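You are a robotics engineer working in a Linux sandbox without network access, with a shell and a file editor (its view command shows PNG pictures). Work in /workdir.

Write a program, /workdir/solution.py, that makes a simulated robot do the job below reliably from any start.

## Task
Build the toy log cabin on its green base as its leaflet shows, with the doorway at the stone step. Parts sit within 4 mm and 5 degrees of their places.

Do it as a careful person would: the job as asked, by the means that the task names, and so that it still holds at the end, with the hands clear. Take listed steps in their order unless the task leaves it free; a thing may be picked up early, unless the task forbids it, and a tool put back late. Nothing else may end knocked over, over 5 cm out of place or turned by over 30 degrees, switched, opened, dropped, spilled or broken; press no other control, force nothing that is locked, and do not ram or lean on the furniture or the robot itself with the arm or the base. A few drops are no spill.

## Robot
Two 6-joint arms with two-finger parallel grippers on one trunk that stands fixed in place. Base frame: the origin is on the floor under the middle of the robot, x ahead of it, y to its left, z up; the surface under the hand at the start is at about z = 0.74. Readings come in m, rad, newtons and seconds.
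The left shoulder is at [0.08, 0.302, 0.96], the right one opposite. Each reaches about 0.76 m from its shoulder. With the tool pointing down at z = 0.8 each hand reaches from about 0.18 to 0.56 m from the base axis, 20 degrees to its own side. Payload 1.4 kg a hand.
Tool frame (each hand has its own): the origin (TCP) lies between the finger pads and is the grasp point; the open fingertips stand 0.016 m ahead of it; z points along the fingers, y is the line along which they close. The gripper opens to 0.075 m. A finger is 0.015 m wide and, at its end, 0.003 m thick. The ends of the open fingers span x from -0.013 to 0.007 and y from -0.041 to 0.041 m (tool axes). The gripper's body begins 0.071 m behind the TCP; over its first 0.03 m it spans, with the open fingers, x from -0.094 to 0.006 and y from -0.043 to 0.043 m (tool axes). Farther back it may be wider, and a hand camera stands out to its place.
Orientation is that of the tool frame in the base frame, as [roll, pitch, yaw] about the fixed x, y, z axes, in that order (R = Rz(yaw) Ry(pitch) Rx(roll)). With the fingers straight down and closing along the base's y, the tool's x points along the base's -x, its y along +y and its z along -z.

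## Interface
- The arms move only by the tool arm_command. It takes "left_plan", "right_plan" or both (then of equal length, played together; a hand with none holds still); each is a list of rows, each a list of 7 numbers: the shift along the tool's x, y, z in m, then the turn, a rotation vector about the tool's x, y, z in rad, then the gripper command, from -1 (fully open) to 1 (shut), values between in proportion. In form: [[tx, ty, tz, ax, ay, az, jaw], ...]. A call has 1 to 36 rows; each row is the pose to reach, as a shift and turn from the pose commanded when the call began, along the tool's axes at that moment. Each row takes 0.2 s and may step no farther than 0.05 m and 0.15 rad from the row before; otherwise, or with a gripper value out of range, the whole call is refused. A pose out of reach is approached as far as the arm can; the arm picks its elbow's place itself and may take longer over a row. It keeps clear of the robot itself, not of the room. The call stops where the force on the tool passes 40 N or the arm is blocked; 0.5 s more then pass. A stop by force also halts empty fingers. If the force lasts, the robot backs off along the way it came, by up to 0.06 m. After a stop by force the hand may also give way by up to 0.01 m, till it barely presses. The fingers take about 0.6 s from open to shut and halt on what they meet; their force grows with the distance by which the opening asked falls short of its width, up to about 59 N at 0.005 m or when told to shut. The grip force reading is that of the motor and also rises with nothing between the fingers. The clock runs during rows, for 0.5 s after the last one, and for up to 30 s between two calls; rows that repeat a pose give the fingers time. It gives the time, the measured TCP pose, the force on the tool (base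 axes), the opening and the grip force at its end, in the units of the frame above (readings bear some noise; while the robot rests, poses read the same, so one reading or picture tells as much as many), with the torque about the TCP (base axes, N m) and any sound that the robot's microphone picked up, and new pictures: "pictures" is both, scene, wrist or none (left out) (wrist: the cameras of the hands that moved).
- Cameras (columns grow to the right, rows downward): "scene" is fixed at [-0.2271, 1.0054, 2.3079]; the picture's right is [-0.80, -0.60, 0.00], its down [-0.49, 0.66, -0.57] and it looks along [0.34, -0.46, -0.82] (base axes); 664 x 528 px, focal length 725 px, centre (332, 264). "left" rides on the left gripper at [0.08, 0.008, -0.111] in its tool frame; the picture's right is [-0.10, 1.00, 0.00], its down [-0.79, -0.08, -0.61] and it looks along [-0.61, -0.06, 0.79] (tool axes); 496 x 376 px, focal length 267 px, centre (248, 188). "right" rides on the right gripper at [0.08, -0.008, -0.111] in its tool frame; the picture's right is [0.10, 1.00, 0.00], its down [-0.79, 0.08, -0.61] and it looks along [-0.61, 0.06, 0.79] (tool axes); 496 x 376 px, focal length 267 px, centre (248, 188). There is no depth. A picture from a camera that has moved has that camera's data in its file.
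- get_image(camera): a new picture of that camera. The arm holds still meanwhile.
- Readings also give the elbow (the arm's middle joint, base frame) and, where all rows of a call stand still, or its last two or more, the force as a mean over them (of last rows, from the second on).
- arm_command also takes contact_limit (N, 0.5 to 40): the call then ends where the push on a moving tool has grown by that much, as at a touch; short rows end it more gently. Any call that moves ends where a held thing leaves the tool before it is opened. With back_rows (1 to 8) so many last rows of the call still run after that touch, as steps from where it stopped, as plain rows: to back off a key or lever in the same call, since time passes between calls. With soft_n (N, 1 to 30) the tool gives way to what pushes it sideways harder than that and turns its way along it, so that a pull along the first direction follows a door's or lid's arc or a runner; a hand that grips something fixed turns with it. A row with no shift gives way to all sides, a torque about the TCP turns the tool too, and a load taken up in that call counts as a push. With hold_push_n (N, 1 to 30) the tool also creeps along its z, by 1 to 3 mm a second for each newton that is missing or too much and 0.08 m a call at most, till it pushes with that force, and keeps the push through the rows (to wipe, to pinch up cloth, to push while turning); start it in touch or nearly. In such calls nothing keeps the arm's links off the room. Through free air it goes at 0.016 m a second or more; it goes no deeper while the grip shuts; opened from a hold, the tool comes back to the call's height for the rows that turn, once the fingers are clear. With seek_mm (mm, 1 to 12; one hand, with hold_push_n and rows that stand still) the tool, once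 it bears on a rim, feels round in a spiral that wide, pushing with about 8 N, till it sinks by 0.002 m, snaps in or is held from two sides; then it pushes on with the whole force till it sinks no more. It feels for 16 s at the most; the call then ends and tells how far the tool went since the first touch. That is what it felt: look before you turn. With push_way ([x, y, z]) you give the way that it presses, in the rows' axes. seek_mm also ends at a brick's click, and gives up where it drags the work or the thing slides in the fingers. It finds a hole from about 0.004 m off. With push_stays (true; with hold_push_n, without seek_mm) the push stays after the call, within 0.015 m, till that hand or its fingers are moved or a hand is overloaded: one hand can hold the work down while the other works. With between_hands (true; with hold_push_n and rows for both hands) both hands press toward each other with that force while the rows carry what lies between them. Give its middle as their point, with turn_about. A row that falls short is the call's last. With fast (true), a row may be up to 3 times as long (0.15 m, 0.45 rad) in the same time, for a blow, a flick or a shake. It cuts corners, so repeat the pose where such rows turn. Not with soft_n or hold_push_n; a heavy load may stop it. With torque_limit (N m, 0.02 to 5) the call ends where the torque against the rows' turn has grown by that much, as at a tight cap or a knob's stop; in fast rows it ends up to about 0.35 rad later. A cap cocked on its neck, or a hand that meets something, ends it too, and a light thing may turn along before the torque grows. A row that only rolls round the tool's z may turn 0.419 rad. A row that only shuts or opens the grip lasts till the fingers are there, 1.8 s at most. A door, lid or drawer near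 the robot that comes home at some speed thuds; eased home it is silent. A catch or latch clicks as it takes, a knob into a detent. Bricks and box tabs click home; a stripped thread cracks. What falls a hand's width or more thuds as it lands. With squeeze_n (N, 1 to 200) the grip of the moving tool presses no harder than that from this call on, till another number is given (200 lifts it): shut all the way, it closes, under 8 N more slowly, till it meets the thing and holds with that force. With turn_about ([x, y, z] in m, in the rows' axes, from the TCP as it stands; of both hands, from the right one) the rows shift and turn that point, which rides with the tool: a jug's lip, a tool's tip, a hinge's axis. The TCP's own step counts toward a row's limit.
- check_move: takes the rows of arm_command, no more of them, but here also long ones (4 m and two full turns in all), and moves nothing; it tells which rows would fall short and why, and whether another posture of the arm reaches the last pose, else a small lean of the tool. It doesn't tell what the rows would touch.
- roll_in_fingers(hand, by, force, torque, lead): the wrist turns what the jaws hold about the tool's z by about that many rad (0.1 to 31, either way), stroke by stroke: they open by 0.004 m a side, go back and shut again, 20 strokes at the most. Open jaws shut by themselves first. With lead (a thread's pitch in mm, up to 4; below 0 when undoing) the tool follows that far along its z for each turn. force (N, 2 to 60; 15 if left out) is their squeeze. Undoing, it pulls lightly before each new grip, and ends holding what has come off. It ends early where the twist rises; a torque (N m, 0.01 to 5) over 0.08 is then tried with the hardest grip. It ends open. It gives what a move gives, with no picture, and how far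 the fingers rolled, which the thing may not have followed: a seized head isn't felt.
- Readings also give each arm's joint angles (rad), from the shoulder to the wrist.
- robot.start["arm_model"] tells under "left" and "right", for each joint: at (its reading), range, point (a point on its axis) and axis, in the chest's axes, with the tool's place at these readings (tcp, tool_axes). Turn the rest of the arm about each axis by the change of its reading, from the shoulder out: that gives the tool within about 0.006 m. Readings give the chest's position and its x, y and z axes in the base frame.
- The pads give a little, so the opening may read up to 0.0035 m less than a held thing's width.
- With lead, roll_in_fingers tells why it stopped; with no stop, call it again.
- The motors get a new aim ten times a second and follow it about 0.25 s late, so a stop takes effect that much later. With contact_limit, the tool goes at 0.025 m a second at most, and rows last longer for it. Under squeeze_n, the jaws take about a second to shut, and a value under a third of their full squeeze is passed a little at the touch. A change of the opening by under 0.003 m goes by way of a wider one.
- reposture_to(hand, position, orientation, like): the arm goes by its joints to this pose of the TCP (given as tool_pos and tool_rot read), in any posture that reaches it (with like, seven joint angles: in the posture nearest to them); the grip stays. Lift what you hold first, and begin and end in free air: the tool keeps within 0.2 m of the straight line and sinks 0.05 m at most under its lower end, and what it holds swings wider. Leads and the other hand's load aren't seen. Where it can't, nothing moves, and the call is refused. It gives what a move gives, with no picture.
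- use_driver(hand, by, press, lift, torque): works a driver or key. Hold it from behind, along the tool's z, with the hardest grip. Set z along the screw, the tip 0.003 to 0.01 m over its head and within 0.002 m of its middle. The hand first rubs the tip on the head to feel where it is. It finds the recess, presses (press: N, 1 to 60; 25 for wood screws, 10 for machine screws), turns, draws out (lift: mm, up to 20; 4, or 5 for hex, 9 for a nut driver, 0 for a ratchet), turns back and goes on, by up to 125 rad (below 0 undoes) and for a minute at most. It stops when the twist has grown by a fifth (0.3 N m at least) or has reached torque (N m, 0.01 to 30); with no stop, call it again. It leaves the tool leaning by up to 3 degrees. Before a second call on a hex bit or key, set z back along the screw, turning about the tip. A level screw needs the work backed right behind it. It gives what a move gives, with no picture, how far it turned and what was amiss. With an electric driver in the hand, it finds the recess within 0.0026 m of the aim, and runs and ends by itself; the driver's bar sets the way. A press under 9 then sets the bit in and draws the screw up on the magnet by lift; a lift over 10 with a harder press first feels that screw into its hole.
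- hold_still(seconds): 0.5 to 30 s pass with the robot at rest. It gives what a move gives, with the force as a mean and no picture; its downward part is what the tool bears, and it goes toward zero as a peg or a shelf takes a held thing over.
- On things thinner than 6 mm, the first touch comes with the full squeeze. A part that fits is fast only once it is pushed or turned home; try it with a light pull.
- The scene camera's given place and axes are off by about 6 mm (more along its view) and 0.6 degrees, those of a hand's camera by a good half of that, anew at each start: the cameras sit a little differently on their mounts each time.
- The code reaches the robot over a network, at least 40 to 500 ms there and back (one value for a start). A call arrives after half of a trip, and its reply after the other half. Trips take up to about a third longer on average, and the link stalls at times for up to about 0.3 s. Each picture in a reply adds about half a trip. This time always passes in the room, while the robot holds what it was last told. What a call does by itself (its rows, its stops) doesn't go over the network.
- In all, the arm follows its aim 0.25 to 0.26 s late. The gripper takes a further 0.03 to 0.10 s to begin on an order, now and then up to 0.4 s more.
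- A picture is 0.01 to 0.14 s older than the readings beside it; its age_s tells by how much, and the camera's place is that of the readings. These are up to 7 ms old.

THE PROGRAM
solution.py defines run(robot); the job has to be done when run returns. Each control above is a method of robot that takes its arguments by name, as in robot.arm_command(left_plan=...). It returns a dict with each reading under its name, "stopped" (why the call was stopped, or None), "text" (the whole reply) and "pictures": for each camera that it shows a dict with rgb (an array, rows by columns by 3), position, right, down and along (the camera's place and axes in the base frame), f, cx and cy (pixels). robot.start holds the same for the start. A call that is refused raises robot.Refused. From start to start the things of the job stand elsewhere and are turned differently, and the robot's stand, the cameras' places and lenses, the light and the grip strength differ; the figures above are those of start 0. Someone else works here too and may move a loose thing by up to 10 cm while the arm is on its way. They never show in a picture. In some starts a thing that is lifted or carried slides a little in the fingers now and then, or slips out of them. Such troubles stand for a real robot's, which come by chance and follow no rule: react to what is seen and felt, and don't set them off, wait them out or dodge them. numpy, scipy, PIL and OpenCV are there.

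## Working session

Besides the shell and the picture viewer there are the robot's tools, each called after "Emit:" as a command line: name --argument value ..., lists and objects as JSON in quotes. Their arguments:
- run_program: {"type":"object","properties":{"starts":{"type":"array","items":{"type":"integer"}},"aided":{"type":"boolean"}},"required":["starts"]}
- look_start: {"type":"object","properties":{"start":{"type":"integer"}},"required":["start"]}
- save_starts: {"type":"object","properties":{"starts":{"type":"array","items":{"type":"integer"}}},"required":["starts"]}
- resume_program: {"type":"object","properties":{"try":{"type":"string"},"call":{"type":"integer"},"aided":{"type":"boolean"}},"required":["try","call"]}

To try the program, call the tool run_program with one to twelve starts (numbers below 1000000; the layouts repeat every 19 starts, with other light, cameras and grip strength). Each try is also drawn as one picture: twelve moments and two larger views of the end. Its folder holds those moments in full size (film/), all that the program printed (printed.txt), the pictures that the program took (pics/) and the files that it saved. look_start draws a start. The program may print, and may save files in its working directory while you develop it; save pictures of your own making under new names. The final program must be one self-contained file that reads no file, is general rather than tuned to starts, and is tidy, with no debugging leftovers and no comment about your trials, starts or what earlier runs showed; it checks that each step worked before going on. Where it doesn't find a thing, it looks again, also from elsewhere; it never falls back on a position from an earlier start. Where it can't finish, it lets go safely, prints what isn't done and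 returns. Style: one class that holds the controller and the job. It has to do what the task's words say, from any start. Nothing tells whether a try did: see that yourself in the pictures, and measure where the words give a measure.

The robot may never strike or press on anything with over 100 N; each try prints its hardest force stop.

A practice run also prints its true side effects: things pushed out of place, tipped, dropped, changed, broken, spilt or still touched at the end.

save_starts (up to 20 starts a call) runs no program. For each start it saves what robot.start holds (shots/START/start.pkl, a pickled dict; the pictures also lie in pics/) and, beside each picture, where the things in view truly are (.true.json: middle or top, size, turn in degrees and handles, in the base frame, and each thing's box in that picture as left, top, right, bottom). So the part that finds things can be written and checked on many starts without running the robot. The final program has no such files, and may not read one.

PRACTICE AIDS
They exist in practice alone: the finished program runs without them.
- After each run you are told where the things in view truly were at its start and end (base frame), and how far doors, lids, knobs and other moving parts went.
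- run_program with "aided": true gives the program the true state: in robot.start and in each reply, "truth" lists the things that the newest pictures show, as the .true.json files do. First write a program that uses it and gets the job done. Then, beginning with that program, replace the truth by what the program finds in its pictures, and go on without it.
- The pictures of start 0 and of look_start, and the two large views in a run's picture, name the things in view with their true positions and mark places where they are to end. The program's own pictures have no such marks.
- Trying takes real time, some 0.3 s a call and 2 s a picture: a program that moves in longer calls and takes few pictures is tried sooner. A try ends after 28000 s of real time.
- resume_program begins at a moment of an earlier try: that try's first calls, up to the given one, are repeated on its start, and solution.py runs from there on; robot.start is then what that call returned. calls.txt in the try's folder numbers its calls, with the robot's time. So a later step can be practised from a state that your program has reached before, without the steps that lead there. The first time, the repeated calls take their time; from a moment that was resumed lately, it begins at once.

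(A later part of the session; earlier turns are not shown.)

```bash
cd /workdir && ls && wc -l src/*.py && cat build.sh && cat src/d_job.py
```

```text
P_new.pkl
__pycache__
a1.py
a2.py
a3.py
a4.py
a5.py
a6.py
a7.py
a8.py
aims.py
b9.pkl
build.sh
c3.pkl
c5.pkl
c9.pkl
cal0.py
cal1.py
cal2.py
cal3.py
cal4.py
cal5.py
chk.py
col0.py
col1.py
col2.py
cols.npy
cv.py
d1.py
d10.py
d11.py
d12.py
d13.py
d2.py
d3.py
d4.py
d5.py
d6.py
d7.py
d8.py
d9.pkl
d9.py
drift.py
e1.py
e2.py
e3.py
e4.py
e5.py
e5b.py
ed.py
err0.py
err1.py
exp_lib.py
f.pkl
kin.py
lay.pkl
lay0.py
lay1.py
layouts.pkl
load.py
m1.py
mont.py
off0.py
pics
pl0.py
ref0.py
ref1.py
ref2.py
ref3.py
rf.py
rg.py
rt.py
runs
scams.pkl
seg.sh
shots
sl0.py
sl1.py
sm.py
solution.py
src
src_012
src_013
src_015
src_017
st0.py
st1.py
st2.py
start0
sw0.py
t.py
t0.py
t017.py
t1.py
t2.py
t3.py
t4.py
tm.py
top0.py
top1.py
v
vis0.py
z1.py
   234 src/a_geometry.py
   296 src/b_vision.py
   141 src/c_arms.py
   162 src/d_job.py
    91 src/dev.py
   157 src/e_class.py
     0 src/extra.py
   190 src/f_look.py
   230 src/g_move.py
    79 src/h_survey.py
   136 src/i_plan.py
   200 src/j_work.py
    70 src/z_run.py
  1986 total
#!/bin/bash
# build.sh dev [resume-state] | final
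cd /workdir
if [ "$1" = final ]; then cat src/[a-z]_*.py | grep -v '# DEV$' > solution.py
else (cat src/[a-z]_*.py src/dev.py; echo "RESUME = '$2'"; cat src/extra.py 2>/dev/null) > solution.py; fi
python3 -m py_compile solution.py && wc -l solution.py


# The room. The table is mapped in small square cells.

CELL = 0.005
CELL_X, CELL_Y = np.arange(TABLE_FRONT, 0.9, CELL), np.arange(-0.66, 0.66, CELL)
CELLS = np.array([(x, y, TABLE_Z) for x in CELL_X for y in CELL_Y])
IN_REACH = (np.hypot(CELLS[:, 0] - 0.06, abs(CELLS[:, 1]) - 0.28) < 0.76) & (CELLS[:, 0] > 0.17)


def level(place, height):
    """The upright pose at this height that is nearest to a given one."""
    return pose((*place[:2, 3], height), (0, 0, np.arctan2(place[1, 0], place[0, 0])))


def levelling(place):
    """Turns a twist from the axes of a pose into those of the upright pose nearest to it."""
    return adjoint(inv(level(place, place[2, 3])) @ place)


def leaflet_place(table):
    """Finds the leaflet's front edge in a map that is above zero where the table shows."""
    table = np.sign(table).reshape(len(CELL_X), -1).astype(np.float32)
    offsets = np.stack(np.mgrid[-56:57, -56:57, :1], -1)[:, :, 0] * CELL
    guesses = []
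    for yaw in range(-30, 31, 2):
        x, y, _ = np.moveaxis(offsets @ turned('z', yaw)[:3, :3], -1, 0)
        pattern = np.where((x > 0) & (abs(y) < 0.21), -1, 1) * (abs(x) < 0.03) * (abs(y) < 0.25)
        scores = cv2.filter2D(table, -1, pattern.astype(np.float32), borderType=cv2.BORDER_CONSTANT).ravel()
        scores *= (CELLS[:, 0] > 0.45) & (abs(CELLS[:, 1]) < 0.3)
        guesses.append((scores.max() / abs(pattern).sum(), pose(CELLS[scores.argmax()]) @ turned('z', yaw)))
    return max(guesses, key=lambda guess: guess[0])


# The cabin, in the steps of its leaflet. Its frame is that of the base, with the stone step at -y.

KINDS = ['long log', 'medium log', 'short log', 'gable', 'ridge beam', 'roof panel', 'chimney']


def new_seat(step, kind, position, yaw=0, slope=0):
    """A place in the cabin. A part bears on others at its bearings, with some slack.

    It comes down in stages, each with three heights over the seat: where it is lined up,
    where it has to be right over the seat to pass a rim, and how far down it then has to get.
    """
    notch, snug = [(8.5, 3, 1.2)], (0.5, 0.5)
    bearings, stages, slack = {
        'long log': ([(-55, 0, -4.75), (55, 0, -4.75)], notch, snug),
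        'medium log': ([(-40, 0, -4.75), (40, 0, -4.75)], notch, snug),
        'short log': ([(0, 0, -4.75)], notch, snug),
        'gable': ([(-40, 0, 4), (40, 0, 4)], notch, (1.5, 0.5)),
        'ridge beam': ([(-55, 0, 3.8), (55, 0, 3.8)], [(17.5, 10.3, 8.2), (6.5, 3.3, 1.2)], (0.3, 0)),
        'roof panel': ([(-55, 0, 0), (55, 0, 0)], [(14, 3, 1.5)], (1.5, 0)),
        'chimney': ([(0, 0, 0)], [(18, 12, 9), (4, 1, 1.5)], (0, 0))}[kind]
    return Record(step=step, kind=kind, bearings=np.array(bearings) * MM, stages=np.array(stages) * MM,
                  slack=np.array([*slack, 0.3]) * MM,
                  place=pose(np.array(position) * MM) @ turned('z', yaw) @ turned('x', slope))


def cabin_seats():
    seats = []
    for step, z in ((2, 32.1), (4, 51.9)):
        seats += [new_seat(step, 'long log', (0, 40, z))]
        seats += [new_seat(step, 'short log', (x, -40, z)) for x in both(55)]
        seats += [new_seat(step + 1, 'medium log', (x, 0, z + 9.9), 90) for x in both(55)]
    seats += [new_seat(6, 'long log', (0, y, 71.7)) for y in both(40)]
    seats += [new_seat(7, 'gable', (x, 0, 72.3), 90) for x in both(55)]
    seats += [new_seat(8, 'ridge beam', (0, 0, 107.5))]
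    seats += [new_seat(9, 'roof panel', (0, side * 37.1, 104.5), 0, -side * 30) for side in both(1)]
    return seats + [new_seat(10, 'chimney', (0, 0, 129.5))]


SEATS = cabin_seats()

# How well a held part is lined up before it is lowered.
FINE = {'long log': spread(0.7, 0.7, 2, 3, 0.8, 0.45), 'medium log': spread(0.7, 0.7, 2, 3, 1, 0.6),
        'short log': spread(0.8, 0.8, 2, 3, 2, 1.5), 'gable': spread(0.7, 0.6, 2, 1.5, 1, 0.5),
        'ridge beam': spread(0.7, 0.35, 2, 2, 0.8, 0.25), 'roof panel': spread(0.7, 0.9, 2.5, 3, 0.8, 0.6),
        'chimney': spread(0.4, 0.4, 2, 2, 2, 2)}

# How far a seated part may shift when it is let go or knocked, and when a part above it is pushed.
KNOCK, JOLT = spread(1.2, 1.2, 2, 2, 1.5, 1.5), spread(0.4, 0.5, 0.05, 0.3, 0.05, 0.25)

# Grips. For each hold: its middle (x, y), the height of the fingertips, the hand's yaw in the
# part's frame, the width between the pads, and how much less good it is than the best.

OPEN = 0.075
SQUEEZE = 30
LEANS = (-30, -20, -10, 0, 10, 20, 30, 40, 45, 50, 55, 59)
HOLDS = {
    'long log': [(x, 0, -7.3, 0, 21, cost) for x, cost in ((-12, 0), (-30, 0.5), (15, 1.5), (-70, 4), (70, 5))],
    'medium log': [(x, 0, -7.3, 0, 21, cost) for x, cost in ((-3, 0), (-18, 0.3), (15, 1), (-57, 4), (57, 5))],
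    'short log': [(0, 0, -7.3, 90, 54, 0), (-20, 0, -7.3, 0, 21, 1), (0, 0, -7.3, 0, 21, 1),
                  (20, 0, -7.3, 0, 21, 1.5)],
    'gable': [(-14, 0, 18, 0, 17.8, 0), (-32, 0, 12, 0, 17.8, 0.5), (15, 0, 18, 0, 17.8, 1.5),
              (-10, 0, 34, 0, 17.8, 2), (-65, 0, 5, 0, 17.8, 4), (60, 0, 5, 0, 17.8, 5)],
    'ridge beam': [(-14, 0, 5, 0, 12, 0), (-30, 0, 5, 0, 12, 0.5), (15, 0, 5, 0, 12, 1.5),
                   (0, 0, 22.5, 90, 6.5, 2), (-72, 0, 4, 0, 12, 4), (-74, 0, 12, 0, 12, 5)],
    'roof panel': [(0, 0, 5, 90, 5.4, 0), (0, -15, 5, 90, 5.4, 0.7), (0, -26, 5, 90, 5.4, 3),
                   *[(x, y, 5, 90, 5.4, (abs(x) - y) / 20) for x in (-76, -38, 38, 76) for y in (0, -26)],
                   (-20, 0, -3.5, 0, 66.5, 2), (-55, 0, -3.5, 0, 66.5, 3)],
    'chimney': [(0, 0, 17, 0, 26, 0), (0, 0, 21, 0, 26, 2), (-6, 0, 21, 0, 26, 8)]}


def way_out(hands):
    """The steepest way up between the planes of a hand's pads."""
    across = hands[..., :3, 1]
    return unit(UP - across * across[..., 2:])


@lru_cache
def grips_for(kind):
    """All ways to hold a part, as poses of the tool in the part's frame.

    The hand may lean, or roll round a log. It may also enter askew or rolled, so that the closing
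    fingers swing or tip the part into line. Such grips, those at an end and those with much lean
    leave more doubt of how the part lies over its seat.
    """
    grips, height, steepest = [], SHAPES[kind].high[2] / MM, 40 if kind == 'roof panel' else 25
    for x, y, tips, yaw, width, cost in HOLDS[kind]:
        middle, rise = np.array([x, y, 0]) * MM, height - tips
        rounded = kind.endswith('log') and yaw == 0
        rolls = (8, 16, 24) if rounded else (16,) if abs(x) > 50 and width < 30 and yaw == 0 else ()
        slants = [(0, askew) for askew in (0, -30, -15, 15, 30)] + [(side * roll, 0) for roll in rolls for side in both(1)]
        for lean, (roll, askew) in product(LEANS, slants):
            tip = 0 if rounded else roll
            span = width / np.cos(askew * DEG) + (2.6 * rise + 12) * np.tan(abs(askew) * DEG) + abs(tip)
            if span > 68:
                continue
            opening = min(OPEN, round((span + 16 - abs(roll) * 0.35) / 2) * 2 * MM)
            tool = hand_pose((0, 0, 0), yaw, lean, roll)
            tool[:3, 3] = middle - carry(tool, np.array([[-1, 0, 10]]) * MM)[0]
            balls = hand_balls(opening)
            lowest = carry(tool, balls[balls[:, 3] == 0, :3])[:, 2].min()
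            tool[:3, 3] += way_out(tool) * ((tips - abs(roll) / 20) * MM - lowest) / way_out(tool)[2]
            entry = pose(middle) @ turned('z', askew) @ pose(-middle) @ tool
            grips.append(Record(tool=turned('x', -tip) @ tool, entry=entry, rise=rise * MM, width=width * MM,
                                least=max(width / 2, width - 5) * MM, opening=opening, rounded=rounded,
                                swings=bool(askew or tip),
                                doubt=(max(lean - steepest, 0) / 10) ** 2 + 6 * (abs(x) > 50) + 4 * bool(askew or tip),
                                label=(x, y, yaw, lean, roll, askew),  # DEV
                                cost=cost + ((lean - 5) / 28) ** 2 + (roll / 10) ** 2 + abs(askew + tip) / 5))
    return grips


def grip_values(kind, name):
    return np.array([getattr(grip, name) for grip in grips_for(kind)])


def next_aim(misses, capture, sight):
    """The offset from a seat that suits most of the errors of sight which the misses so far leave possible."""
    def fits(offsets):
        return (1 / (1 + np.exp(np.minimum(abs(offsets[:, None] - errors) - capture, 0.01) / (0.25 * MM)))).prod(-1)

    errors = np.stack(np.mgrid[-12:13, -12:13], -1).reshape(-1, 2) * 0.25 * MM
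    doubt = np.diag(capture / 2) ** 2 + np.outer(sight, sight) * (1.2 * MM) ** 2
    odds = np.exp(-(errors @ inv(doubt) * errors).sum(1) / 2) * (1 - 0.9 * fits(np.array(misses))).prod(0)
    return errors[(fits(errors) @ odds).argmax()]


def cheapest_of(moves):
    return min((move for move in moves if np.isfinite(move.cost)), key=lambda move: move.cost, default=None)
```

```bash
cd /workdir && cat src/e_class.py src/f_look.py
```

```text
class GiveUp(Exception):
    """The job cannot be carried on."""


class Slipped(Exception):
    """A part has left the fingers."""


class CabinBuilder:
    """What is known of the arms and the parts, the means to move and look, and the job itself."""

    def __init__(self, robot):
        self.robot = robot
        self.mean, self.cov = np.zeros(0), np.zeros((0, 0))
        self.arms = [self.new_arm('left', 1), self.new_arm('right', -1)]
        self.base, self.parts, self.seats = None, [], SEATS
        self.interest, self.table = 1.0 * IN_REACH, np.zeros(len(CELLS))
        self.fixtures = [(SHAPES['robot'], np.eye(4)), (SHAPES['unseen'], pose((0.5, 0, TABLE_Z)))]
        self.sides = np.array([-0.44, 0.56])
        self.setbacks, self.searched = Counter(), False
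        self.random = np.random.default_rng(0)

    # The filter. A frame hangs on its parent by an anchor pose and a small, uncertain twist.

    def new_slot(self, sigma):
        slot = slice(len(self.mean), len(self.mean) + len(sigma))
        self.mean, self.cov = np.pad(self.mean, (0, len(sigma))), np.pad(self.cov, (0, len(sigma)))
        self.cov[slot, slot] = np.diag(sigma ** 2)
        return slot

    def new_frame(self, parent, anchor, sigma, **more):
        return Record(parent=parent, anchor=anchor, slot=self.new_slot(sigma), **more)

    def new_arm(self, name, side):
        start = self.robot.start
        chain = arm_chain(start, name)
        angles = joint_readings(chain, start, name)
        arm = Record(name=name, side=side, chain=chain, angles=angles, command=angles,
                     lag=np.zeros(6), push=np.zeros((2, 6)), opening=OPEN, width=start[name + '_width'],
                     held=None, parked=False, views=None, cast=colour_cast(start['pictures'][name]),
                     parent=self.new_frame(None, np.eye(4), spread(6, 6, 6, 0.4, 0.4, 0.4)),
                     slot=self.new_slot(ARM_ERRORS))
        arm.hand = self.new_frame(arm, np.eye(4), spread(1.5, 1.5, 1.5, 0.5, 0.5, 0.5), kind='hand')
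        arm.camera = self.new_frame(arm.hand, camera_mount(side), spread(2.5, 2.5, 4.5, 0.35, 0.35, 0.35))
        return arm

    def errors(self, arm, angles, lag):
        """What has to be added to an arm's joint readings, and the terms that make it up."""
        terms = error_terms(arm.chain, angles, lag)
        return terms @ self.mean[arm.slot] - PLAY * lag, terms

    def true_angles(self, arm):
        return arm.angles + self.errors(arm, arm.angles, arm.lag)[0]

    def local(self, frame):
        return moved(frame.anchor, self.mean[frame.slot])

    def locate(self, frame):
        """A frame's pose in the room, and how its twist depends on the filter's state."""
        if frame is None:
            return np.eye(4), np.zeros((6, len(self.mean)))
        if hasattr(frame, 'chain'):
            errors, terms = self.errors(frame, frame.angles, frame.lag)
            local, twists, _ = forward(frame.chain, frame.angles + errors)
            own = twists @ terms
        else:
            local, own = self.local(frame), np.eye(6)
        place, effect = self.locate(frame.parent)
        effect = adjoint(inv(local)) @ effect
        effect[:, frame.slot] += own
        return place @ local, effect

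    def place(self, frame):
        return self.locate(frame)[0]

    def relate(self, viewer, frames):
        """The poses of frames as seen from another, and how their twists depend on the state."""
        origin, by_viewer = self.locate(viewer)
        places, effects = zip(*map(self.locate, frames))
        places = inv(origin) @ np.array(places)
        return places, np.vstack([effect - adjoint(inv(place)) @ by_viewer
                                  for place, effect in zip(places, effects)])

    def loosen(self, frame, sigma):
        self.cov[frame.slot, frame.slot] += np.diag(sigma ** 2)

    def reset(self, frame, parent, anchor, sigma):
        frame.parent, frame.anchor = parent, anchor
        self.mean[frame.slot] = self.cov[frame.slot] = self.cov[:, frame.slot] = 0
        self.loosen(frame, sigma)

    def hand_over(self, frame, parent):
        """Hangs a frame on another parent and keeps all that is known of it."""
        places, effect = self.relate(parent, [frame])
        change = np.eye(len(self.mean))
        change[frame.slot] = effect
        frame.parent, frame.anchor = parent, places[0]
        self.mean[frame.slot] = 0
        self.cov = change @ self.cov @ change.T

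    def gain(self, effect, information):
        return self.cov @ effect.T @ inv(np.eye(len(effect)) + information @ effect @ self.cov @ effect.T)

    def cov_after(self, effect, information):
        gain = self.gain(effect, information)
        kept = np.eye(len(self.mean)) - gain @ information @ effect
        cov = kept @ self.cov @ kept.T + gain @ information @ gain.T
        return (cov + cov.T) / 2

    def assume(self, viewer, frame, place, sigma):
        """Takes in that a frame has this pose as seen from another."""
        (seen,), effect = self.relate(viewer, [frame])
        information = np.diag(sigma ** -2)
        self.mean = self.mean + self.gain(effect, information) @ information @ twist_to(seen, place)
        self.cov = self.cov_after(effect, information)

    # Looking.

    def match(self, view, arm, bodies, trust, reaches, prior):
        """Fits the state to a picture's edges. Gives each body's support and edges found, and the covariance."""
        solids = [body.solid for body in bodies]
        places, effect = self.relate(arm.camera, bodies)
        for reach in reaches:
            edges = visible_edges(view, solids, places)
            start = edge_motion(view, edges, places)[0]
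            offsets, clear = find_edges(view, edges, start, reach)
            for _ in range(3):
                pixels, slopes = edge_motion(view, edges, places)
                miss = offsets - ((pixels - start) * edges.normals).sum(1)
                weight = clear * trust[edges.body] * (edges.coloured | (reach < 5))
                weight = weight / (1 + (2 * miss / reach) ** 2) ** 2
                weight /= (1 + np.bincount(edges.body, weight)[edges.body] / 60) * (reach / 2) ** 2
                information, pull = normal_equations(edges, slopes, miss, weight, len(bodies))
                gain = self.gain(effect, information)
                self.mean = prior + gain @ (pull + information @ effect @ (self.mean - prior))
                places, effect = self.relate(arm.camera, bodies)
        found = (clear > 0) & (abs(miss) < 1.3)
        self.shown = Record(edges=edges, pixels=pixels, miss=miss, clear=clear, found=found)  # DEV
        return Record(support=np.array([support(edges, slopes, found, i) for i in range(len(bodies))]),
                      found=np.bincount(edges.body, found, len(bodies)), cov=self.cov_after(effect, information))

    def outline(self, view, arm, body):
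        return silhouette(view, body.solid, inv(self.place(arm.camera)) @ self.place(body))

    def view_from(self, arm, picture):
        """A picture made ready for use. The robot's trunk and the hand hide some of it."""
        view, arm.hand.solid = make_view(picture, arm.cast), hand_shape(round(arm.width, 4))
        view.blocked = behind_robot(view, self.place(arm.camera))
        view.hidden = grown(view.blocked | self.outline(view, arm, arm.hand), 4)
        view.hidden[250:] = True
        return view

    def fit_fingers(self, arm, picture):
        view = self.view_from(arm, picture)
        self.cov = self.match(view, arm, [arm.hand], np.ones(1), (24, 16, 10, 6, 3, 2), self.mean).cov

    def observe(self, arm, picture, focus=None):
        """Brings all that is known into line with a picture; the part in focus gets more care."""
        view = self.view_from(arm, picture)
        if self.base is None and not self.find_base(view, arm):
            return
        self.cov[arm.slot, arm.slot][-6:, -6:] += np.diag(DRIFT / 5) ** 2
        if arm.held:
            self.refresh(arm.held)
        areas = {part: (self.outline(view, arm, part) & ~view.hidden).sum() for part in self.things()}
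        bodies = [arm.hand] + [part for part in areas if areas[part] > 40]
        trust = np.array([arm.held is None] + [True] * (len(bodies) - 1), float)
        prior = self.mean
        landmark = max((part for part in areas if part.parent is None), key=areas.get)
        if areas[landmark] > 300:
            self.take_hint(view, arm, landmark)
        fit = self.match(view, arm, bodies, trust, (10, 6, 3, 2), prior)
        absent = np.array([0] + [self.absence(view, arm, body) for body in bodies[1:]])
        self.note('fit', [(b.kind, round(q, 2), round(a, 2)) for b, q, a in zip(bodies, fit.support, absent)])  # DEV
        least = np.array([(0.3 if body is focus else 0.5) * (body in self.loose()) for body in bodies])
        cabin = np.array([self.base in (body, body.parent) for body in bodies])
        astray = areas[self.base] > 4000 and fit.support[cabin].max() < 0.25
        gone = is_gone(absent, fit.support) | (fit.support < least) | (cabin & astray)
        if gone.any():
            self.mean, trust = prior, trust * ~gone
            fit = self.match(view, arm, bodies, trust, (10, 6, 3, 2), prior)
        self.cov = fit.cov
        for body, share, found, lack in zip(bodies, fit.support, fit.found, absent):
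            there = not is_gone(lack, share)
            body.support, body.found = share * there, found * there
        if astray:
            self.refit(view, arm, bodies, trust, self.base)
        self.base.lost = astray and self.base.support < 0.25
        if focus in bodies and focus.support < focus.expected:
            self.refit(view, arm, bodies, trust, focus)
            focus.expected = np.clip(focus.support - 0.1, 0.25, 0.7)
        for part in self.loose():
            if part in bodies and is_gone(self.absence(view, arm, part), part.support):
                self.forget(part)
        if arm.held is None:
            self.discover(view, arm)

    def refresh(self, part):
        """Each picture shows a held part alike, so only a clear shift is kept from the last one."""
        shift = self.mean[part.slot]
        self.reset(part, part.parent, moved(part.anchor, shift - np.clip(shift, -part.play, part.play)), part.play)

    def forget(self, part):
        """Strikes a part off the list, and makes the table round its last place worth a look."""
        self.note('forget', part.kind)  # DEV
        self.parts.remove(part)
        self.rouse(0.1 + 2 * (norm(CELLS[:, :2] - self.place(part)[:2, 3], axis=1) < 0.15))

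    def rouse(self, interest):
        self.interest, self.searched = self.interest + interest * IN_REACH, False
        for arm in self.arms:
            arm.views = None

    def loose(self, kind=None):
        return [part for part in self.parts if part.parent is None and kind in (None, part.kind)]

    def things(self):
        return [self.base, *self.parts] if self.base else []

    def absence(self, view, arm, body):
        """The share of a body's outline in which the ground shows."""
        labels = view.labels[grown(self.outline(view, arm, body), -1) & ~view.hidden]
        return ((labels == TABLE) | ((labels == GREEN) & (body is not self.base))).sum() / (len(labels) + 30)

    def shift_by_colour(self, view, arm, body, steps):
        """The place in the camera's frame, near the known one, where a body covers its colour best."""
        others = [self.outline(view, arm, part) for part in self.parts if part is not body]
        worth = colour_worth(view, body.solid.colour, np.any([view.hidden, *others], 0))
        return climb(view, worth, body.solid.bulk, self.relate(arm.camera, [body])[0][0], steps)[1]

    def take_hint(self, view, arm, body):
        """Where the camera's place is too unsure for edges, starts from a body's patch of colour."""
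        (place,), effect = self.relate(arm.camera, [body])
        doubt = effect @ self.cov @ effect.T
        if np.sqrt(np.trace(doubt[:3, :3])) * view.focal / norm(place[:3, 3]) < 6:
            return
        steps = np.diag(spread(8, 8, 6, 2, 2, 3))[range(6) if body is self.base else [0, 1]]
        found = self.shift_by_colour(view, arm, body, steps)
        sigma = spread(2, 2, 2, 1.5, 1.5, 1) if body is self.base else spread(2, 2, 9, 9, 9, 9)
        miss, cov = twist_to(place, found), self.cov
        if miss @ inv(doubt + np.diag(sigma ** 2)) @ miss < 36:
            self.assume(arm.camera, body, found, sigma)
        self.cov = cov

    def refit(self, view, arm, bodies, trust, part):
        """Fits a part afresh from several starts, and keeps the best fit if it is clearly better."""
        index = bodies.index(part)
        trust = np.where(np.arange(len(bodies)) == index, 1, trust)
        ways = [0, 1, 5]
        if part is self.base:
            sigma = spread(16, 16, 0.1, 0.05, 0.05, 6)
        elif part is arm.held:
            sigma, ways = np.where(part.sliding, 4, 2) * part.play, np.flatnonzero(part.sliding)
        else:
            sigma = spread(4, 2, 4, 4, 6, 3) if part.parent else spread(5, 5, 0.2, 1, 0.2, 5)
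        found = self.shift_by_colour(view, arm, part, np.diag(sigma)[ways])
        now = self.local(part)
        starts = [inv(self.place(part.parent)) @ self.place(arm.camera) @ found, now]
        starts += [now @ pose((x * MM, 0, z * MM)) for x, z in ((-5, 0), (5, 0), (0, 5), (-14, 0), (14, 0))]
        mean, cov = self.mean, self.cov
        best = (max(part.support + 0.1, 0.35), mean, cov, part.anchor)
        for count, start in enumerate(starts[:7 if part.parent else 4]):
            if best[0] > 0.85 or (count > 2 and part.support > 0.6):
                break
            self.mean, self.cov = mean.copy(), cov.copy()
            self.reset(part, part.parent, start, sigma)
            fit = self.match(view, arm, bodies, trust, (6, 3, 2), self.mean)
            self.note('refit', part.kind, round(fit.support[index], 2), fit.found[index], part.found, twist_to(now, self.local(part)) / UNIT)  # DEV
            if fit.support[index] > best[0] and fit.found[index] > 0.95 * part.found and self.absence(view, arm, part) < 0.25:
                part.support, part.found = fit.support[index], fit.found[index]
                best = (part.support, self.mean, fit.cov, start)
        _, self.mean, self.cov, part.anchor = best

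    def find_base(self, view, arm):
        if ((view.labels == GREEN) & ~view.hidden).sum() < 8000:
            return False
        camera = self.place(arm.camera)
        misfit, place = recognise_base(view, camera, view.hidden)
        self.note('base', round(misfit, 2))  # DEV
        step = silhouette(view, shape(SHAPES['base'].pieces[1:2]), place)
        if misfit < 0.15 and (step & ~view.hidden & (view.labels > GREEN)).sum() > max(200, 0.6 * step.sum()):
            self.base = self.new_frame(None, level(camera @ place, TABLE_Z), spread(40, 40, 0.1, 0.05, 0.05, 10),
                                       kind='base', solid=SHAPES['base'], support=1, lost=False)
        return self.base is not None

    def discover(self, view, arm):
        """Adds the loose parts that are not known well, and maps the free table.

        A part has to show whole, but for an end at the table's very front, under the robot's trunk.
        """
        sure = [part for part in self.things() if part is self.base or part.parent or part.support > 0.8]
        known = grown(np.any([self.outline(view, arm, part) for part in sure], 0), 3)
        cut = view.hidden.copy()
        cut[[0, -1]] = cut[:, [0, -1]] = True
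        camera, ground_shows = self.place(arm.camera), known | (view.labels == TABLE)
        odd = np.zeros_like(cut)
        for colours, kinds in (([WOOD, BROWN, RED], KINDS[:-1]), ([GREY], KINDS[-1:])):
            patches = grown(grown(np.isin(view.labels, colours) & ~known & ~view.hidden, -1), 1)
            blobs = cv2.connectedComponents(patches.astype(np.uint8))[1]
            for index in np.flatnonzero(np.bincount(blobs.ravel())[1:] > 120) + 1:
                blob = blobs == index
                ring = grown(blob, 5) & ~grown(blob, 2) & ~cut
                if not ring.any() or ground_shows[ring].mean() < 0.7:
                    continue
                corners = ground(view, camera, np.argwhere(blob)[::20, ::-1], TABLE_Z)
                if norm(corners - camera[:3, 3], axis=1).max() < 2.4 * (camera[2, 3] - TABLE_Z):
                    odd |= blob & (GREY not in colours and norm(np.ptp(corners, axis=0)) < 0.25)
                    cuts = ground(view, camera, np.argwhere(grown(blob, 3) & cut)[:, ::-1], TABLE_Z + 0.01)
                    if (cuts[:, 0] < TABLE_FRONT + 0.025).all():
                        self.add_part(view, arm, *recognise(view, camera, blob, known | cut, kinds))
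        known = grown(np.any([self.outline(view, arm, part) for part in self.things()], 0), 4)
        self.map_table(view, camera, cut, known, grown(odd & ~known, -3))

    def add_part(self, view, arm, score, kind, place):
        """Takes a guess for a part if its edges bear it out better than those of a part known there."""
        if score < 0.7:
            return
        mean, cov = self.mean, self.cov
        part = self.new_frame(None, place, spread(8, 8, 0.2, 1, 0.2, 8), kind=kind, solid=SHAPES[kind],
                              seat=None, seated=False, handy=False, moves=0, failures=defaultdict(float))
        fit = self.match(view, arm, [arm.hand, part], np.arange(2), (5, 3, 2), self.mean)
        part.support, self.cov = fit.support[1], fit.cov
        middle = np.array([[(*place[:3, 3], 0)]])
        rivals = [other for other in self.loose() if room_between(middle, [(other.solid, self.place(other))]) < 0.003]
        self.note('new', kind, round(score, 2), round(part.support, 2), len(rivals))  # DEV
        if part.support < max([0.7] + [other.support + 0.05 for other in rivals]):
            self.mean, self.cov = mean, cov
        elif [other.kind for other in rivals] == [kind]:
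            same = rivals[0]
            turns = part.solid.symmetries
            turn = turns[np.trace(inv(self.place(same)) @ self.place(part) @ turns, axis1=1, axis2=2).argmax()]
            self.reset(same, part, turn, np.zeros(6))
            self.hand_over(same, None)
            same.support, self.mean, self.cov = part.support, self.mean[:-6], self.cov[:-6, :-6]
        else:
            self.parts = [other for other in self.parts if other not in rivals] + [part]

    def map_table(self, view, camera, cut, known, odd):
        """Notes where the table shows. Round odd patches, which no known part explains, interest grows."""
        points = carry(inv(camera), CELLS)
        x, y = np.clip(project(view, points), 0, view.size - 1).astype(int).T
        seen = ~cut[y, x] & (norm(points, axis=1) < 2.5 * (camera[2, 3] - TABLE_Z))
        self.table += np.where(view.labels[y, x] == TABLE, 1, -0.3 * ~known[y, x]) * seen
        round_odd = grown((seen & odd[y, x]).reshape(len(CELL_X), -1), 7).ravel()
        self.interest = np.where(round_odd, 3, self.interest * np.where(seen, 0.08, 1))
```

```bash
cd /workdir && cat src/g_move.py src/h_survey.py
```

```text
    # Moving. Paths are planned in true joint angles.

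    def solve(self, arm, hands, bend=LEAST_BEND):
        """The true joint angles that bring the hand to these poses, and whether they do."""
        return inverse(arm.chain, inv(self.local(arm.parent)) @ hands @ inv(self.local(arm.hand)), bend)

    def hand_at(self, arm, angles):
        return self.local(arm.parent) @ forward(arm.chain, angles)[0] @ self.local(arm.hand)

    def reading_for(self, arm, angles, lag):
        return angles - self.errors(arm, angles - self.errors(arm, angles, lag)[0], lag)[0]

    def take_readings(self, arm, angles):
        turn, arm.angles = angles - arm.angles, angles
        arm.lag = np.clip(arm.lag + turn / PLAY, -1, 1)
        kept, drift = np.exp(-norm(turn) / 0.4), slice(arm.slot.stop - 6, arm.slot.stop)
        self.mean[drift] *= kept
        self.cov[drift] *= kept
        self.cov[:, drift] *= kept
        self.cov[drift, drift] += np.diag(DRIFT ** 2) * (1 - kept ** 2)

    def send(self, arm, commands, opening=None, **options):
        """Plays joint commands as rows; a new opening comes with the last. Gives the last reply.

        Rows count from the pose last commanded. A call that is cut short leaves that pose unknown,
        so it is then set anew; a stop also takes the other hand's command back to where that hand is.
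        """
        for first in range(0, len(commands), 36):
            tools = forward(arm.chain, np.array([arm.command, *commands[first:first + 36]]))[0]
            rows = np.c_[twist_to(tools[0], tools[1:]), np.full(len(tools) - 1, 1 - 2 * arm.opening / OPEN)]
            last = first + 36 >= len(commands)
            if last and opening is not None:
                arm.opening, rows[-1, 6] = opening, 1 - 2 * opening / OPEN
            reply = self.robot.arm_command(**{arm.name + '_plan': rows.tolist()}, **(options if last else {}))
            arm.command = commands[first:first + 36][-1]
            if reply['stopped'] or 'out of reach' in reply['text']:
                self.note('STOP', reply['stopped'], [l for l in reply['text'].split('\n') if 'reach' in l])  # DEV
                return {**self.reanchor(arm, reply), 'stopped': reply['stopped'] or 'out of reach'}
        return reply

    def reanchor(self, arm, reply):
        for each in self.arms if reply['stopped'] else [arm]:
            each.command = joint_readings(each.chain, reply, each.name)
        with suppress(self.robot.Refused):
            reply = self.robot.reposture_to(hand=arm.name, position=reply[arm.name + '_tool_pos'],
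                                            orientation=reply[arm.name + '_tool_rot'],
                                            like=reply[arm.name + '_joint angles'])
        return reply

    def read(self, reply):
        for arm in self.arms:
            arm.width = reply[arm.name + '_width']
            self.take_readings(arm, joint_readings(arm.chain, reply, arm.name))

    def drive(self, arm, path, step=STRIDE, look=True, focus=None, free=True):
        """Moves through joint angles, making up for friction and backlash, and then looks.

        Joints that are to stay get a command in the middle of their dead band, where they don't creep.
        """
        commands, corners = [arm.command], []
        here, lag, way = self.true_angles(arm), arm.lag, np.zeros(6)
        for there in path:
            way = np.where(abs(there - here) > 1e-4, np.sign(there - here), way)
            lag = np.where(way, way, lag)
            lead = way * (dead_band(arm.chain, there) + np.where(way > 0, *arm.push)) - SAG
            if step < STRIDE:
                commands += joint_steps(arm.chain, commands[-1], self.reading_for(arm, here, lag) + lead, STRIDE)
            corners.append(self.reading_for(arm, there, lag))
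            commands += joint_steps(arm.chain, commands[-1], corners[-1] + lead, step)
            here = there
        rest = max(2 - len(commands), min(1 + look * (1 + (here[2] < TRAVEL_BEND)), len(commands) // 4))
        reply = self.send(arm, commands[1:] + commands[-1:] * rest, **({'pictures': 'wrist'} if look else {}))
        for corner in corners[:-1] if not reply['stopped'] else ():
            self.take_readings(arm, corner)
        self.read(reply)
        miss = (arm.angles - corners[-1]) * abs(way)
        self.note('drive', len(commands) - 1 + rest, way.astype(int), miss * 1000, reply['stopped'] or '')  # DEV
        if step == STRIDE or reply['stopped']:
            arm.push = arm.push / 2
        elif free:
            arm.push = np.clip(arm.push - 0.5 * miss * way * np.array([way > 0, way < 0]), -0.005, 0.01)
        if arm.held and (arm.width < arm.held.grip.least - MM or 'left the tool' in (reply['stopped'] or '')):
            raise Slipped
        if look:
            pictures = reply.get('pictures') or self.robot.get_image(camera=arm.name)['pictures']
            self.observe(arm, pictures[arm.name], focus)
        return not reply['stopped']

    def relax(self, arm, **options):
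        self.drive(arm, [self.true_angles(arm)], CREEP, **options)

    def set_fingers(self, arm, opening):
        slack = joint_steps(arm.chain, arm.command, arm.angles - SAG, STRIDE) or [arm.command]
        self.read(self.send(arm, slack + slack[-1:], opening, squeeze_n=SQUEEZE))

    def joint_twists(self, arm, frame):
        """A frame's twist for each joint's turn, as columns."""
        return adjoint(inv(self.place(frame)) @ self.place(arm)) @ forward(arm.chain, self.true_angles(arm))[1]

    def nudge(self, arm, frame, goal, gauge, caution):
        """Brings a frame nearer to a goal, by those joints that do more good than their jitter harms."""
        in_tool = inv(self.place(arm)) @ self.place(frame)
        used = np.array(list(product((0, 1), repeat=6)))[:, None]
        there = np.tile(self.true_angles(arm), (len(used), 1))
        low, high = joint_limits(arm.chain)
        for _ in range(2):
            tools, twists, _ = forward(arm.chain, there)
            miss = gauge @ twist_to(self.local(arm.parent) @ tools @ in_tool, goal)[..., None]
            effects = gauge @ adjoint(inv(in_tool)) @ twists * used
            rows = np.swapaxes(effects, 1, 2)
            turns = np.linalg.solve(rows @ effects + 100 * np.eye(6), rows @ miss)
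            turns = np.clip(there + turns[..., 0], low - 0.025, high + 0.025) - there
            there = there + turns
        left = miss - effects @ turns[..., None]
        best = ((left ** 2).sum((1, 2)) + caution * ((effects * jitter(there[0])) ** 2).sum((1, 2))).argmin()
        return best > 0 and self.drive(arm, [there[best]], CREEP, look=False)

    def misfit(self, frame, goal, gauge):
        """How far a frame is from a goal. A gauge turns a twist into shares of what is allowed."""
        self.note('miss', twist_to(self.place(frame), goal) / UNIT, (gauge @ twist_to(self.place(frame), goal)))  # DEV
        return abs(gauge @ twist_to(self.place(frame), goal)).max()

    def settle(self, arm, frame, goal, gauge, tries):
        """Nudges a frame to a goal by the arm's readings alone. Says whether the arm has moved."""
        for done in range(tries):
            if self.misfit(frame, goal, gauge) < 1 + done / 15:
                return done > 0
            if not self.nudge(arm, frame, goal, gauge, 0.25 if done < tries - 2 else 1):
                return done > 0
        return True

    def steer(self, arm, frame, goal, gauge, focus):
        """Settles and looks till a frame is seen at its goal, which is asked for anew after each look.

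        Gives the misfit that is left.
        """
        for done in range(3):
            if self.misfit(frame, goal(), gauge) < 1.2 + done / 8 or self.apart(frame, goal()):
                break
            if not self.settle(arm, frame, goal(), gauge, 7):
                break
            self.relax(arm, focus=focus)
        return self.misfit(frame, goal(), gauge)

    def apart(self, frame, goal):
        """Whether a frame is too far from a goal to be nudged there."""
        return (abs(twist_to(self.place(frame), goal)) > spread(40, 40, 40, 20, 20, 20)).any()

    def hand_cloud(self, arm, opening):
        """The balls that stand for a hand and what it holds."""
        held = [carry_balls(self.local(arm.held), part_balls(arm.held.solid))] if arm.held else []
        return np.vstack([hand_balls(round(opening, 3)), *held])

    def obstacles(self, skip=None, seat=None):
        """What stands on the table now, or what will stand there when a seat's turn has come."""
        things = [part for part in self.things() if part is not skip and part.parent in (None, self.base)]
        built = []
        if seat:
            turn = self.seats.index(seat)
            wanted = [later.kind for later in self.seats[turn + 1:]] + ['base']
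            things = [part for part in things if part.kind in wanted and part.parent is None]
            built = [(SHAPES[done.kind], self.place(self.base) @ done.place) for done in self.seats[:turn]]
        return [(part.solid, self.place(part)) for part in things] + built

    def room(self, arm, angles, opening, obstacles, loaded=True):
        """How much room an arm has at each of these postures; the fingers may come closest."""
        hands, wrist = self.hand_at(arm, angles), forward(arm.chain, angles)[2][..., 3:5, :]
        wrist = np.concatenate([carry(self.local(arm.parent), wrist), np.full((len(angles), 2, 1), 0.05)], -1)
        cloud = self.hand_cloud(arm, opening) if loaded else hand_balls(opening)
        balls = np.concatenate([carry_balls(hands, cloud), wrist], 1)
        gaps = np.minimum(room_between(balls, obstacles), room_between(balls, self.fixtures) - 0.004)
        y, z, radius = np.moveaxis(balls[..., 1:], -1, 0)
        gaps = np.minimum(gaps, np.minimum(y - self.sides[0], self.sides[1] - y) - radius)
        gaps = np.minimum(gaps, np.minimum(y * arm.side + 0.27, z - TABLE_Z + np.where(radius, 0.008, 0.02)) - radius)
        return (gaps - 0.006 * (radius > 0)).min(1)

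    def has_room(self, arm, hand, skip=None):
        """Whether a hand pose is in reach and clear of all but one part."""
        angles = self.solve(arm, hand[None])[0]
        return (norm(twist_to(self.hand_at(arm, angles[0]), hand)[:3]) < 0.004
                and self.room(arm, angles, max(arm.opening, arm.width), self.obstacles(skip))[0] > -0.002)

    def route(self, arm, hand):
        """The lowest path to a hand pose that keeps well over all that stands on the table."""
        opening, obstacles = max(arm.opening, arm.width), self.obstacles()
        goal = self.solve(arm, hand)[0]
        ends = self.hand_at(arm, np.array([self.true_angles(arm), goal]))
        x, y, z, radius = np.moveaxis(carry_balls(ends, self.hand_cloud(arm, opening)), -1, 0)
        near = norm(ends[0, :2, 3] - ends[1, :2, 3]) < 0.03 and norm(twist_to(*ends)[3:]) < 0.3
        floor = ends[:, 2, 3].max() if near else TABLE_Z + 0.064 + (ends[:, 2, 3] - z.min(1)).max()
        _, side, top = SHAPES['robot'].high
        under = (z - radius < top) & (abs(y) - radius < side)
        ends[:, 0, 3] += np.maximum(0, (SHAPES['robot'].high[0] + 0.015 + radius - x) * under).max(1)
        bend, lows = LEAST_BEND if near else TRAVEL_BEND, self.solve(arm, ends)[0]
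        wanted = np.full(7, 0.008 if near else 0.016)
        wanted[[0, -1]] = np.minimum(wanted[0], self.room(arm, lows, opening, obstacles) - 0.002)
        routes = []
        for pull, height in product((0, 0.06, 0.14), floor + np.arange(0, 0.17, 0.02)):
            tops = ends.copy()
            tops[:, 2, 3] = np.maximum(ends[:, 2, 3], height)
            highs = self.solve(arm, tops)[0]
            vias = self.hand_at(arm, np.linspace(*self.solve(arm, tops, bend)[0], 4))
            vias[:, 2, 3] = np.linspace(*tops[:, 2, 3], 4)
            vias[:, 0, 3] -= np.clip(vias[:, 0, 3] - 0.42, 0, pull)
            path = np.vstack([lows[0], highs[0], self.solve(arm, vias, bend)[0], highs[1], lows[1]])
            rooms = self.room(arm, np.linspace(path[:-1], path[1:], 7).reshape(-1, 6), opening, obstacles)
            routes.append((np.maximum(wanted - rooms.reshape(7, -1), 0).sum(), path))
            if routes[-1][0] == 0:
                break
        path = np.vstack([min(routes, key=lambda route: route[0])[1], goal])
        self.note('travel', len(routes), round(min(route[0] for route in routes) * 1000))  # DEV
        for i in reversed(range(len(path) - 1)):
            path[i] = np.where(abs(path[i] - path[i + 1]) < 0.01, path[i + 1], path[i])
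        return path

    def travel(self, arm, hand, **options):
        """Takes a hand to a pose, with the other one out of the way. After a stop it tries once more, slowly."""
        for other in self.arms:
            if other is not arm and not other.parked:
                self.park(other)
        arm.parked = False
        return any(self.drive(arm, self.route(arm, hand), step, **options) for step in (STRIDE, STRIDE / 2))

    def park(self, arm):
        for height in (0.96, 1.02):
            hand = hand_pose((0.26, arm.side * 0.36, height), 10 * arm.side)
            arm.parked = arm.parked or self.drive(arm, self.route(arm, hand), look=False)
        if not arm.parked:
            raise GiveUp(f'the {arm.name} arm is stuck')

    # Finding the parts.

    def best_view(self, interest):
        """The arm and hand pose whose picture would show most of the cells of interest."""
        cells = np.arange(len(CELLS)).reshape(len(CELL_X), -1)[::4, ::4].ravel()
        x, y, yaw, lean = np.array(list(product((0.25, 0.33, 0.41, 0.49), np.arange(-0.06, 0.5, 0.08),
                                                range(-90, 91, 30), (-10, 5, 20, 35)))).T
        views = []
        for arm in self.arms:
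            hands = hand_pose(np.c_[x, y * arm.side, 0.955 + lean * MM], yaw * arm.side, lean)
            if arm.views is None:
                angles, reached = self.solve(arm, hands)
                arm.views = 1.0 * (reached & (self.room(arm, angles, OPEN, self.obstacles()) > 0.02))
            usable = np.flatnonzero(arm.views)
            hands = hands[usable]
            cameras = hands @ self.local(arm.camera)
            points = carry(inv(cameras), CELLS[cells])
            right, down = np.moveaxis(points[..., :2] / np.maximum(points[..., 2:], 0.01), -1, 0)
            worth = np.clip((0.85 - abs(right)) * 5, 0, 1) * np.clip((0.27 - abs(down + 0.39)) * 8, 0, 1)
            worth *= (cameras[:, :1, 3] > 0.32) | (CELLS[cells, 0] > 0.24)
            scores = worth * np.clip((0.55 - norm(points, axis=-1)) * 6, 0, 1) @ interest[cells]
            scores *= (0.8 if arm.parked else 1) * (1 - 0.3 * norm(hands[:, :3, 3] - self.place(arm.hand)[:3, 3], axis=1))
            scores *= arm.views[usable]
            views.append((scores.max(), arm, hands[scores.argmax()], usable[scores.argmax()]))
        score, arm, hand, best = max(views, key=lambda view: view[0])
        arm.views[(np.hypot(x - x[best], y - y[best]) < 0.09) & (yaw == yaw[best])] *= 0.5
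        return score, arm, hand

    def look_at(self, arm, point, yaw, lean, distance, focus=None):
        """Looks at a point from a given side, if there is room for that."""
        hand = hand_pose((0, 0, 0), yaw * arm.side, lean)
        hand[:3, 3] = point - carry(hand @ self.local(arm.camera), np.array([[0, -0.3, 0.95]]) * distance)[0]
        hand[2, 3] = max(hand[2, 3], point[2] + 0.1)
        angles = self.solve(arm, hand)[0]
        if self.room(arm, angles[None], OPEN, self.obstacles())[0] > 0.015:
            arm.opening = OPEN
            self.travel(arm, self.hand_at(arm, angles), focus=focus)

    def search(self, enough=np.inf):
        """Looks where there is most to see, till all parts are known and no view is worth enough."""
        for _ in range(30):
            kinds = [part.kind for part in self.parts]
            missing = any(kinds.count(kind) < sum(seat.kind == kind for seat in SEATS) for kind in KINDS)
            if not missing and enough == np.inf:
                break
            score, arm, hand = self.best_view(self.interest)
            self.note('survey', round(score), len(kinds))  # DEV
            if score < (1 if missing else enough):
                break
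            arm.opening = OPEN
            self.travel(arm, hand)
        self.searched = True

    def survey(self):
        """Looks round till the base, the leaflet and all parts are known."""
        for arm in self.arms:
            self.fit_fingers(arm, self.robot.start['pictures'][arm.name])
        spots = [(0.41, 0.02), (0.5, -0.05), (0.32, 0.05), (0.42, -0.12), (0.45, 0.15)]
        for arm, yaw, spot in product(self.arms, (-10, -70), spots):
            if self.base is None:
                self.look_at(arm, np.array([*spot, TABLE_Z]), yaw, 10, 0.35)
        if self.base is None:
            raise GiveUp('the base was not found')
        for arm in sorted(self.arms, key=lambda arm: arm.parked):
            for side in ((-80, 5, 0.28), (15, 15, 0.28)):
                self.look_at(arm, self.place(self.base)[:3, 3] + 0.02 * UP, *side)
        self.search(40)
        self.map_room()
        self.seats = sorted(SEATS, key=lambda seat: (seat.step, -(self.place(self.base) @ seat.place)[0, 3]))

    def map_room(self):
        """Takes the leaflet's place and the table's sides from the map."""
        score, place = leaflet_place(self.table)
        if score > 0.4:
            self.fixtures[1] = (SHAPES['leaflet'], place)
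        free = (self.table > 0).reshape(len(CELL_X), -1).sum(0) > 20
        self.sides = CELL_Y[free][[0, -1]]
        self.note('room', round(score, 2), place[:2, 3], round(np.arctan2(place[1, 0], place[0, 0]) / DEG), self.sides)  # DEV
```

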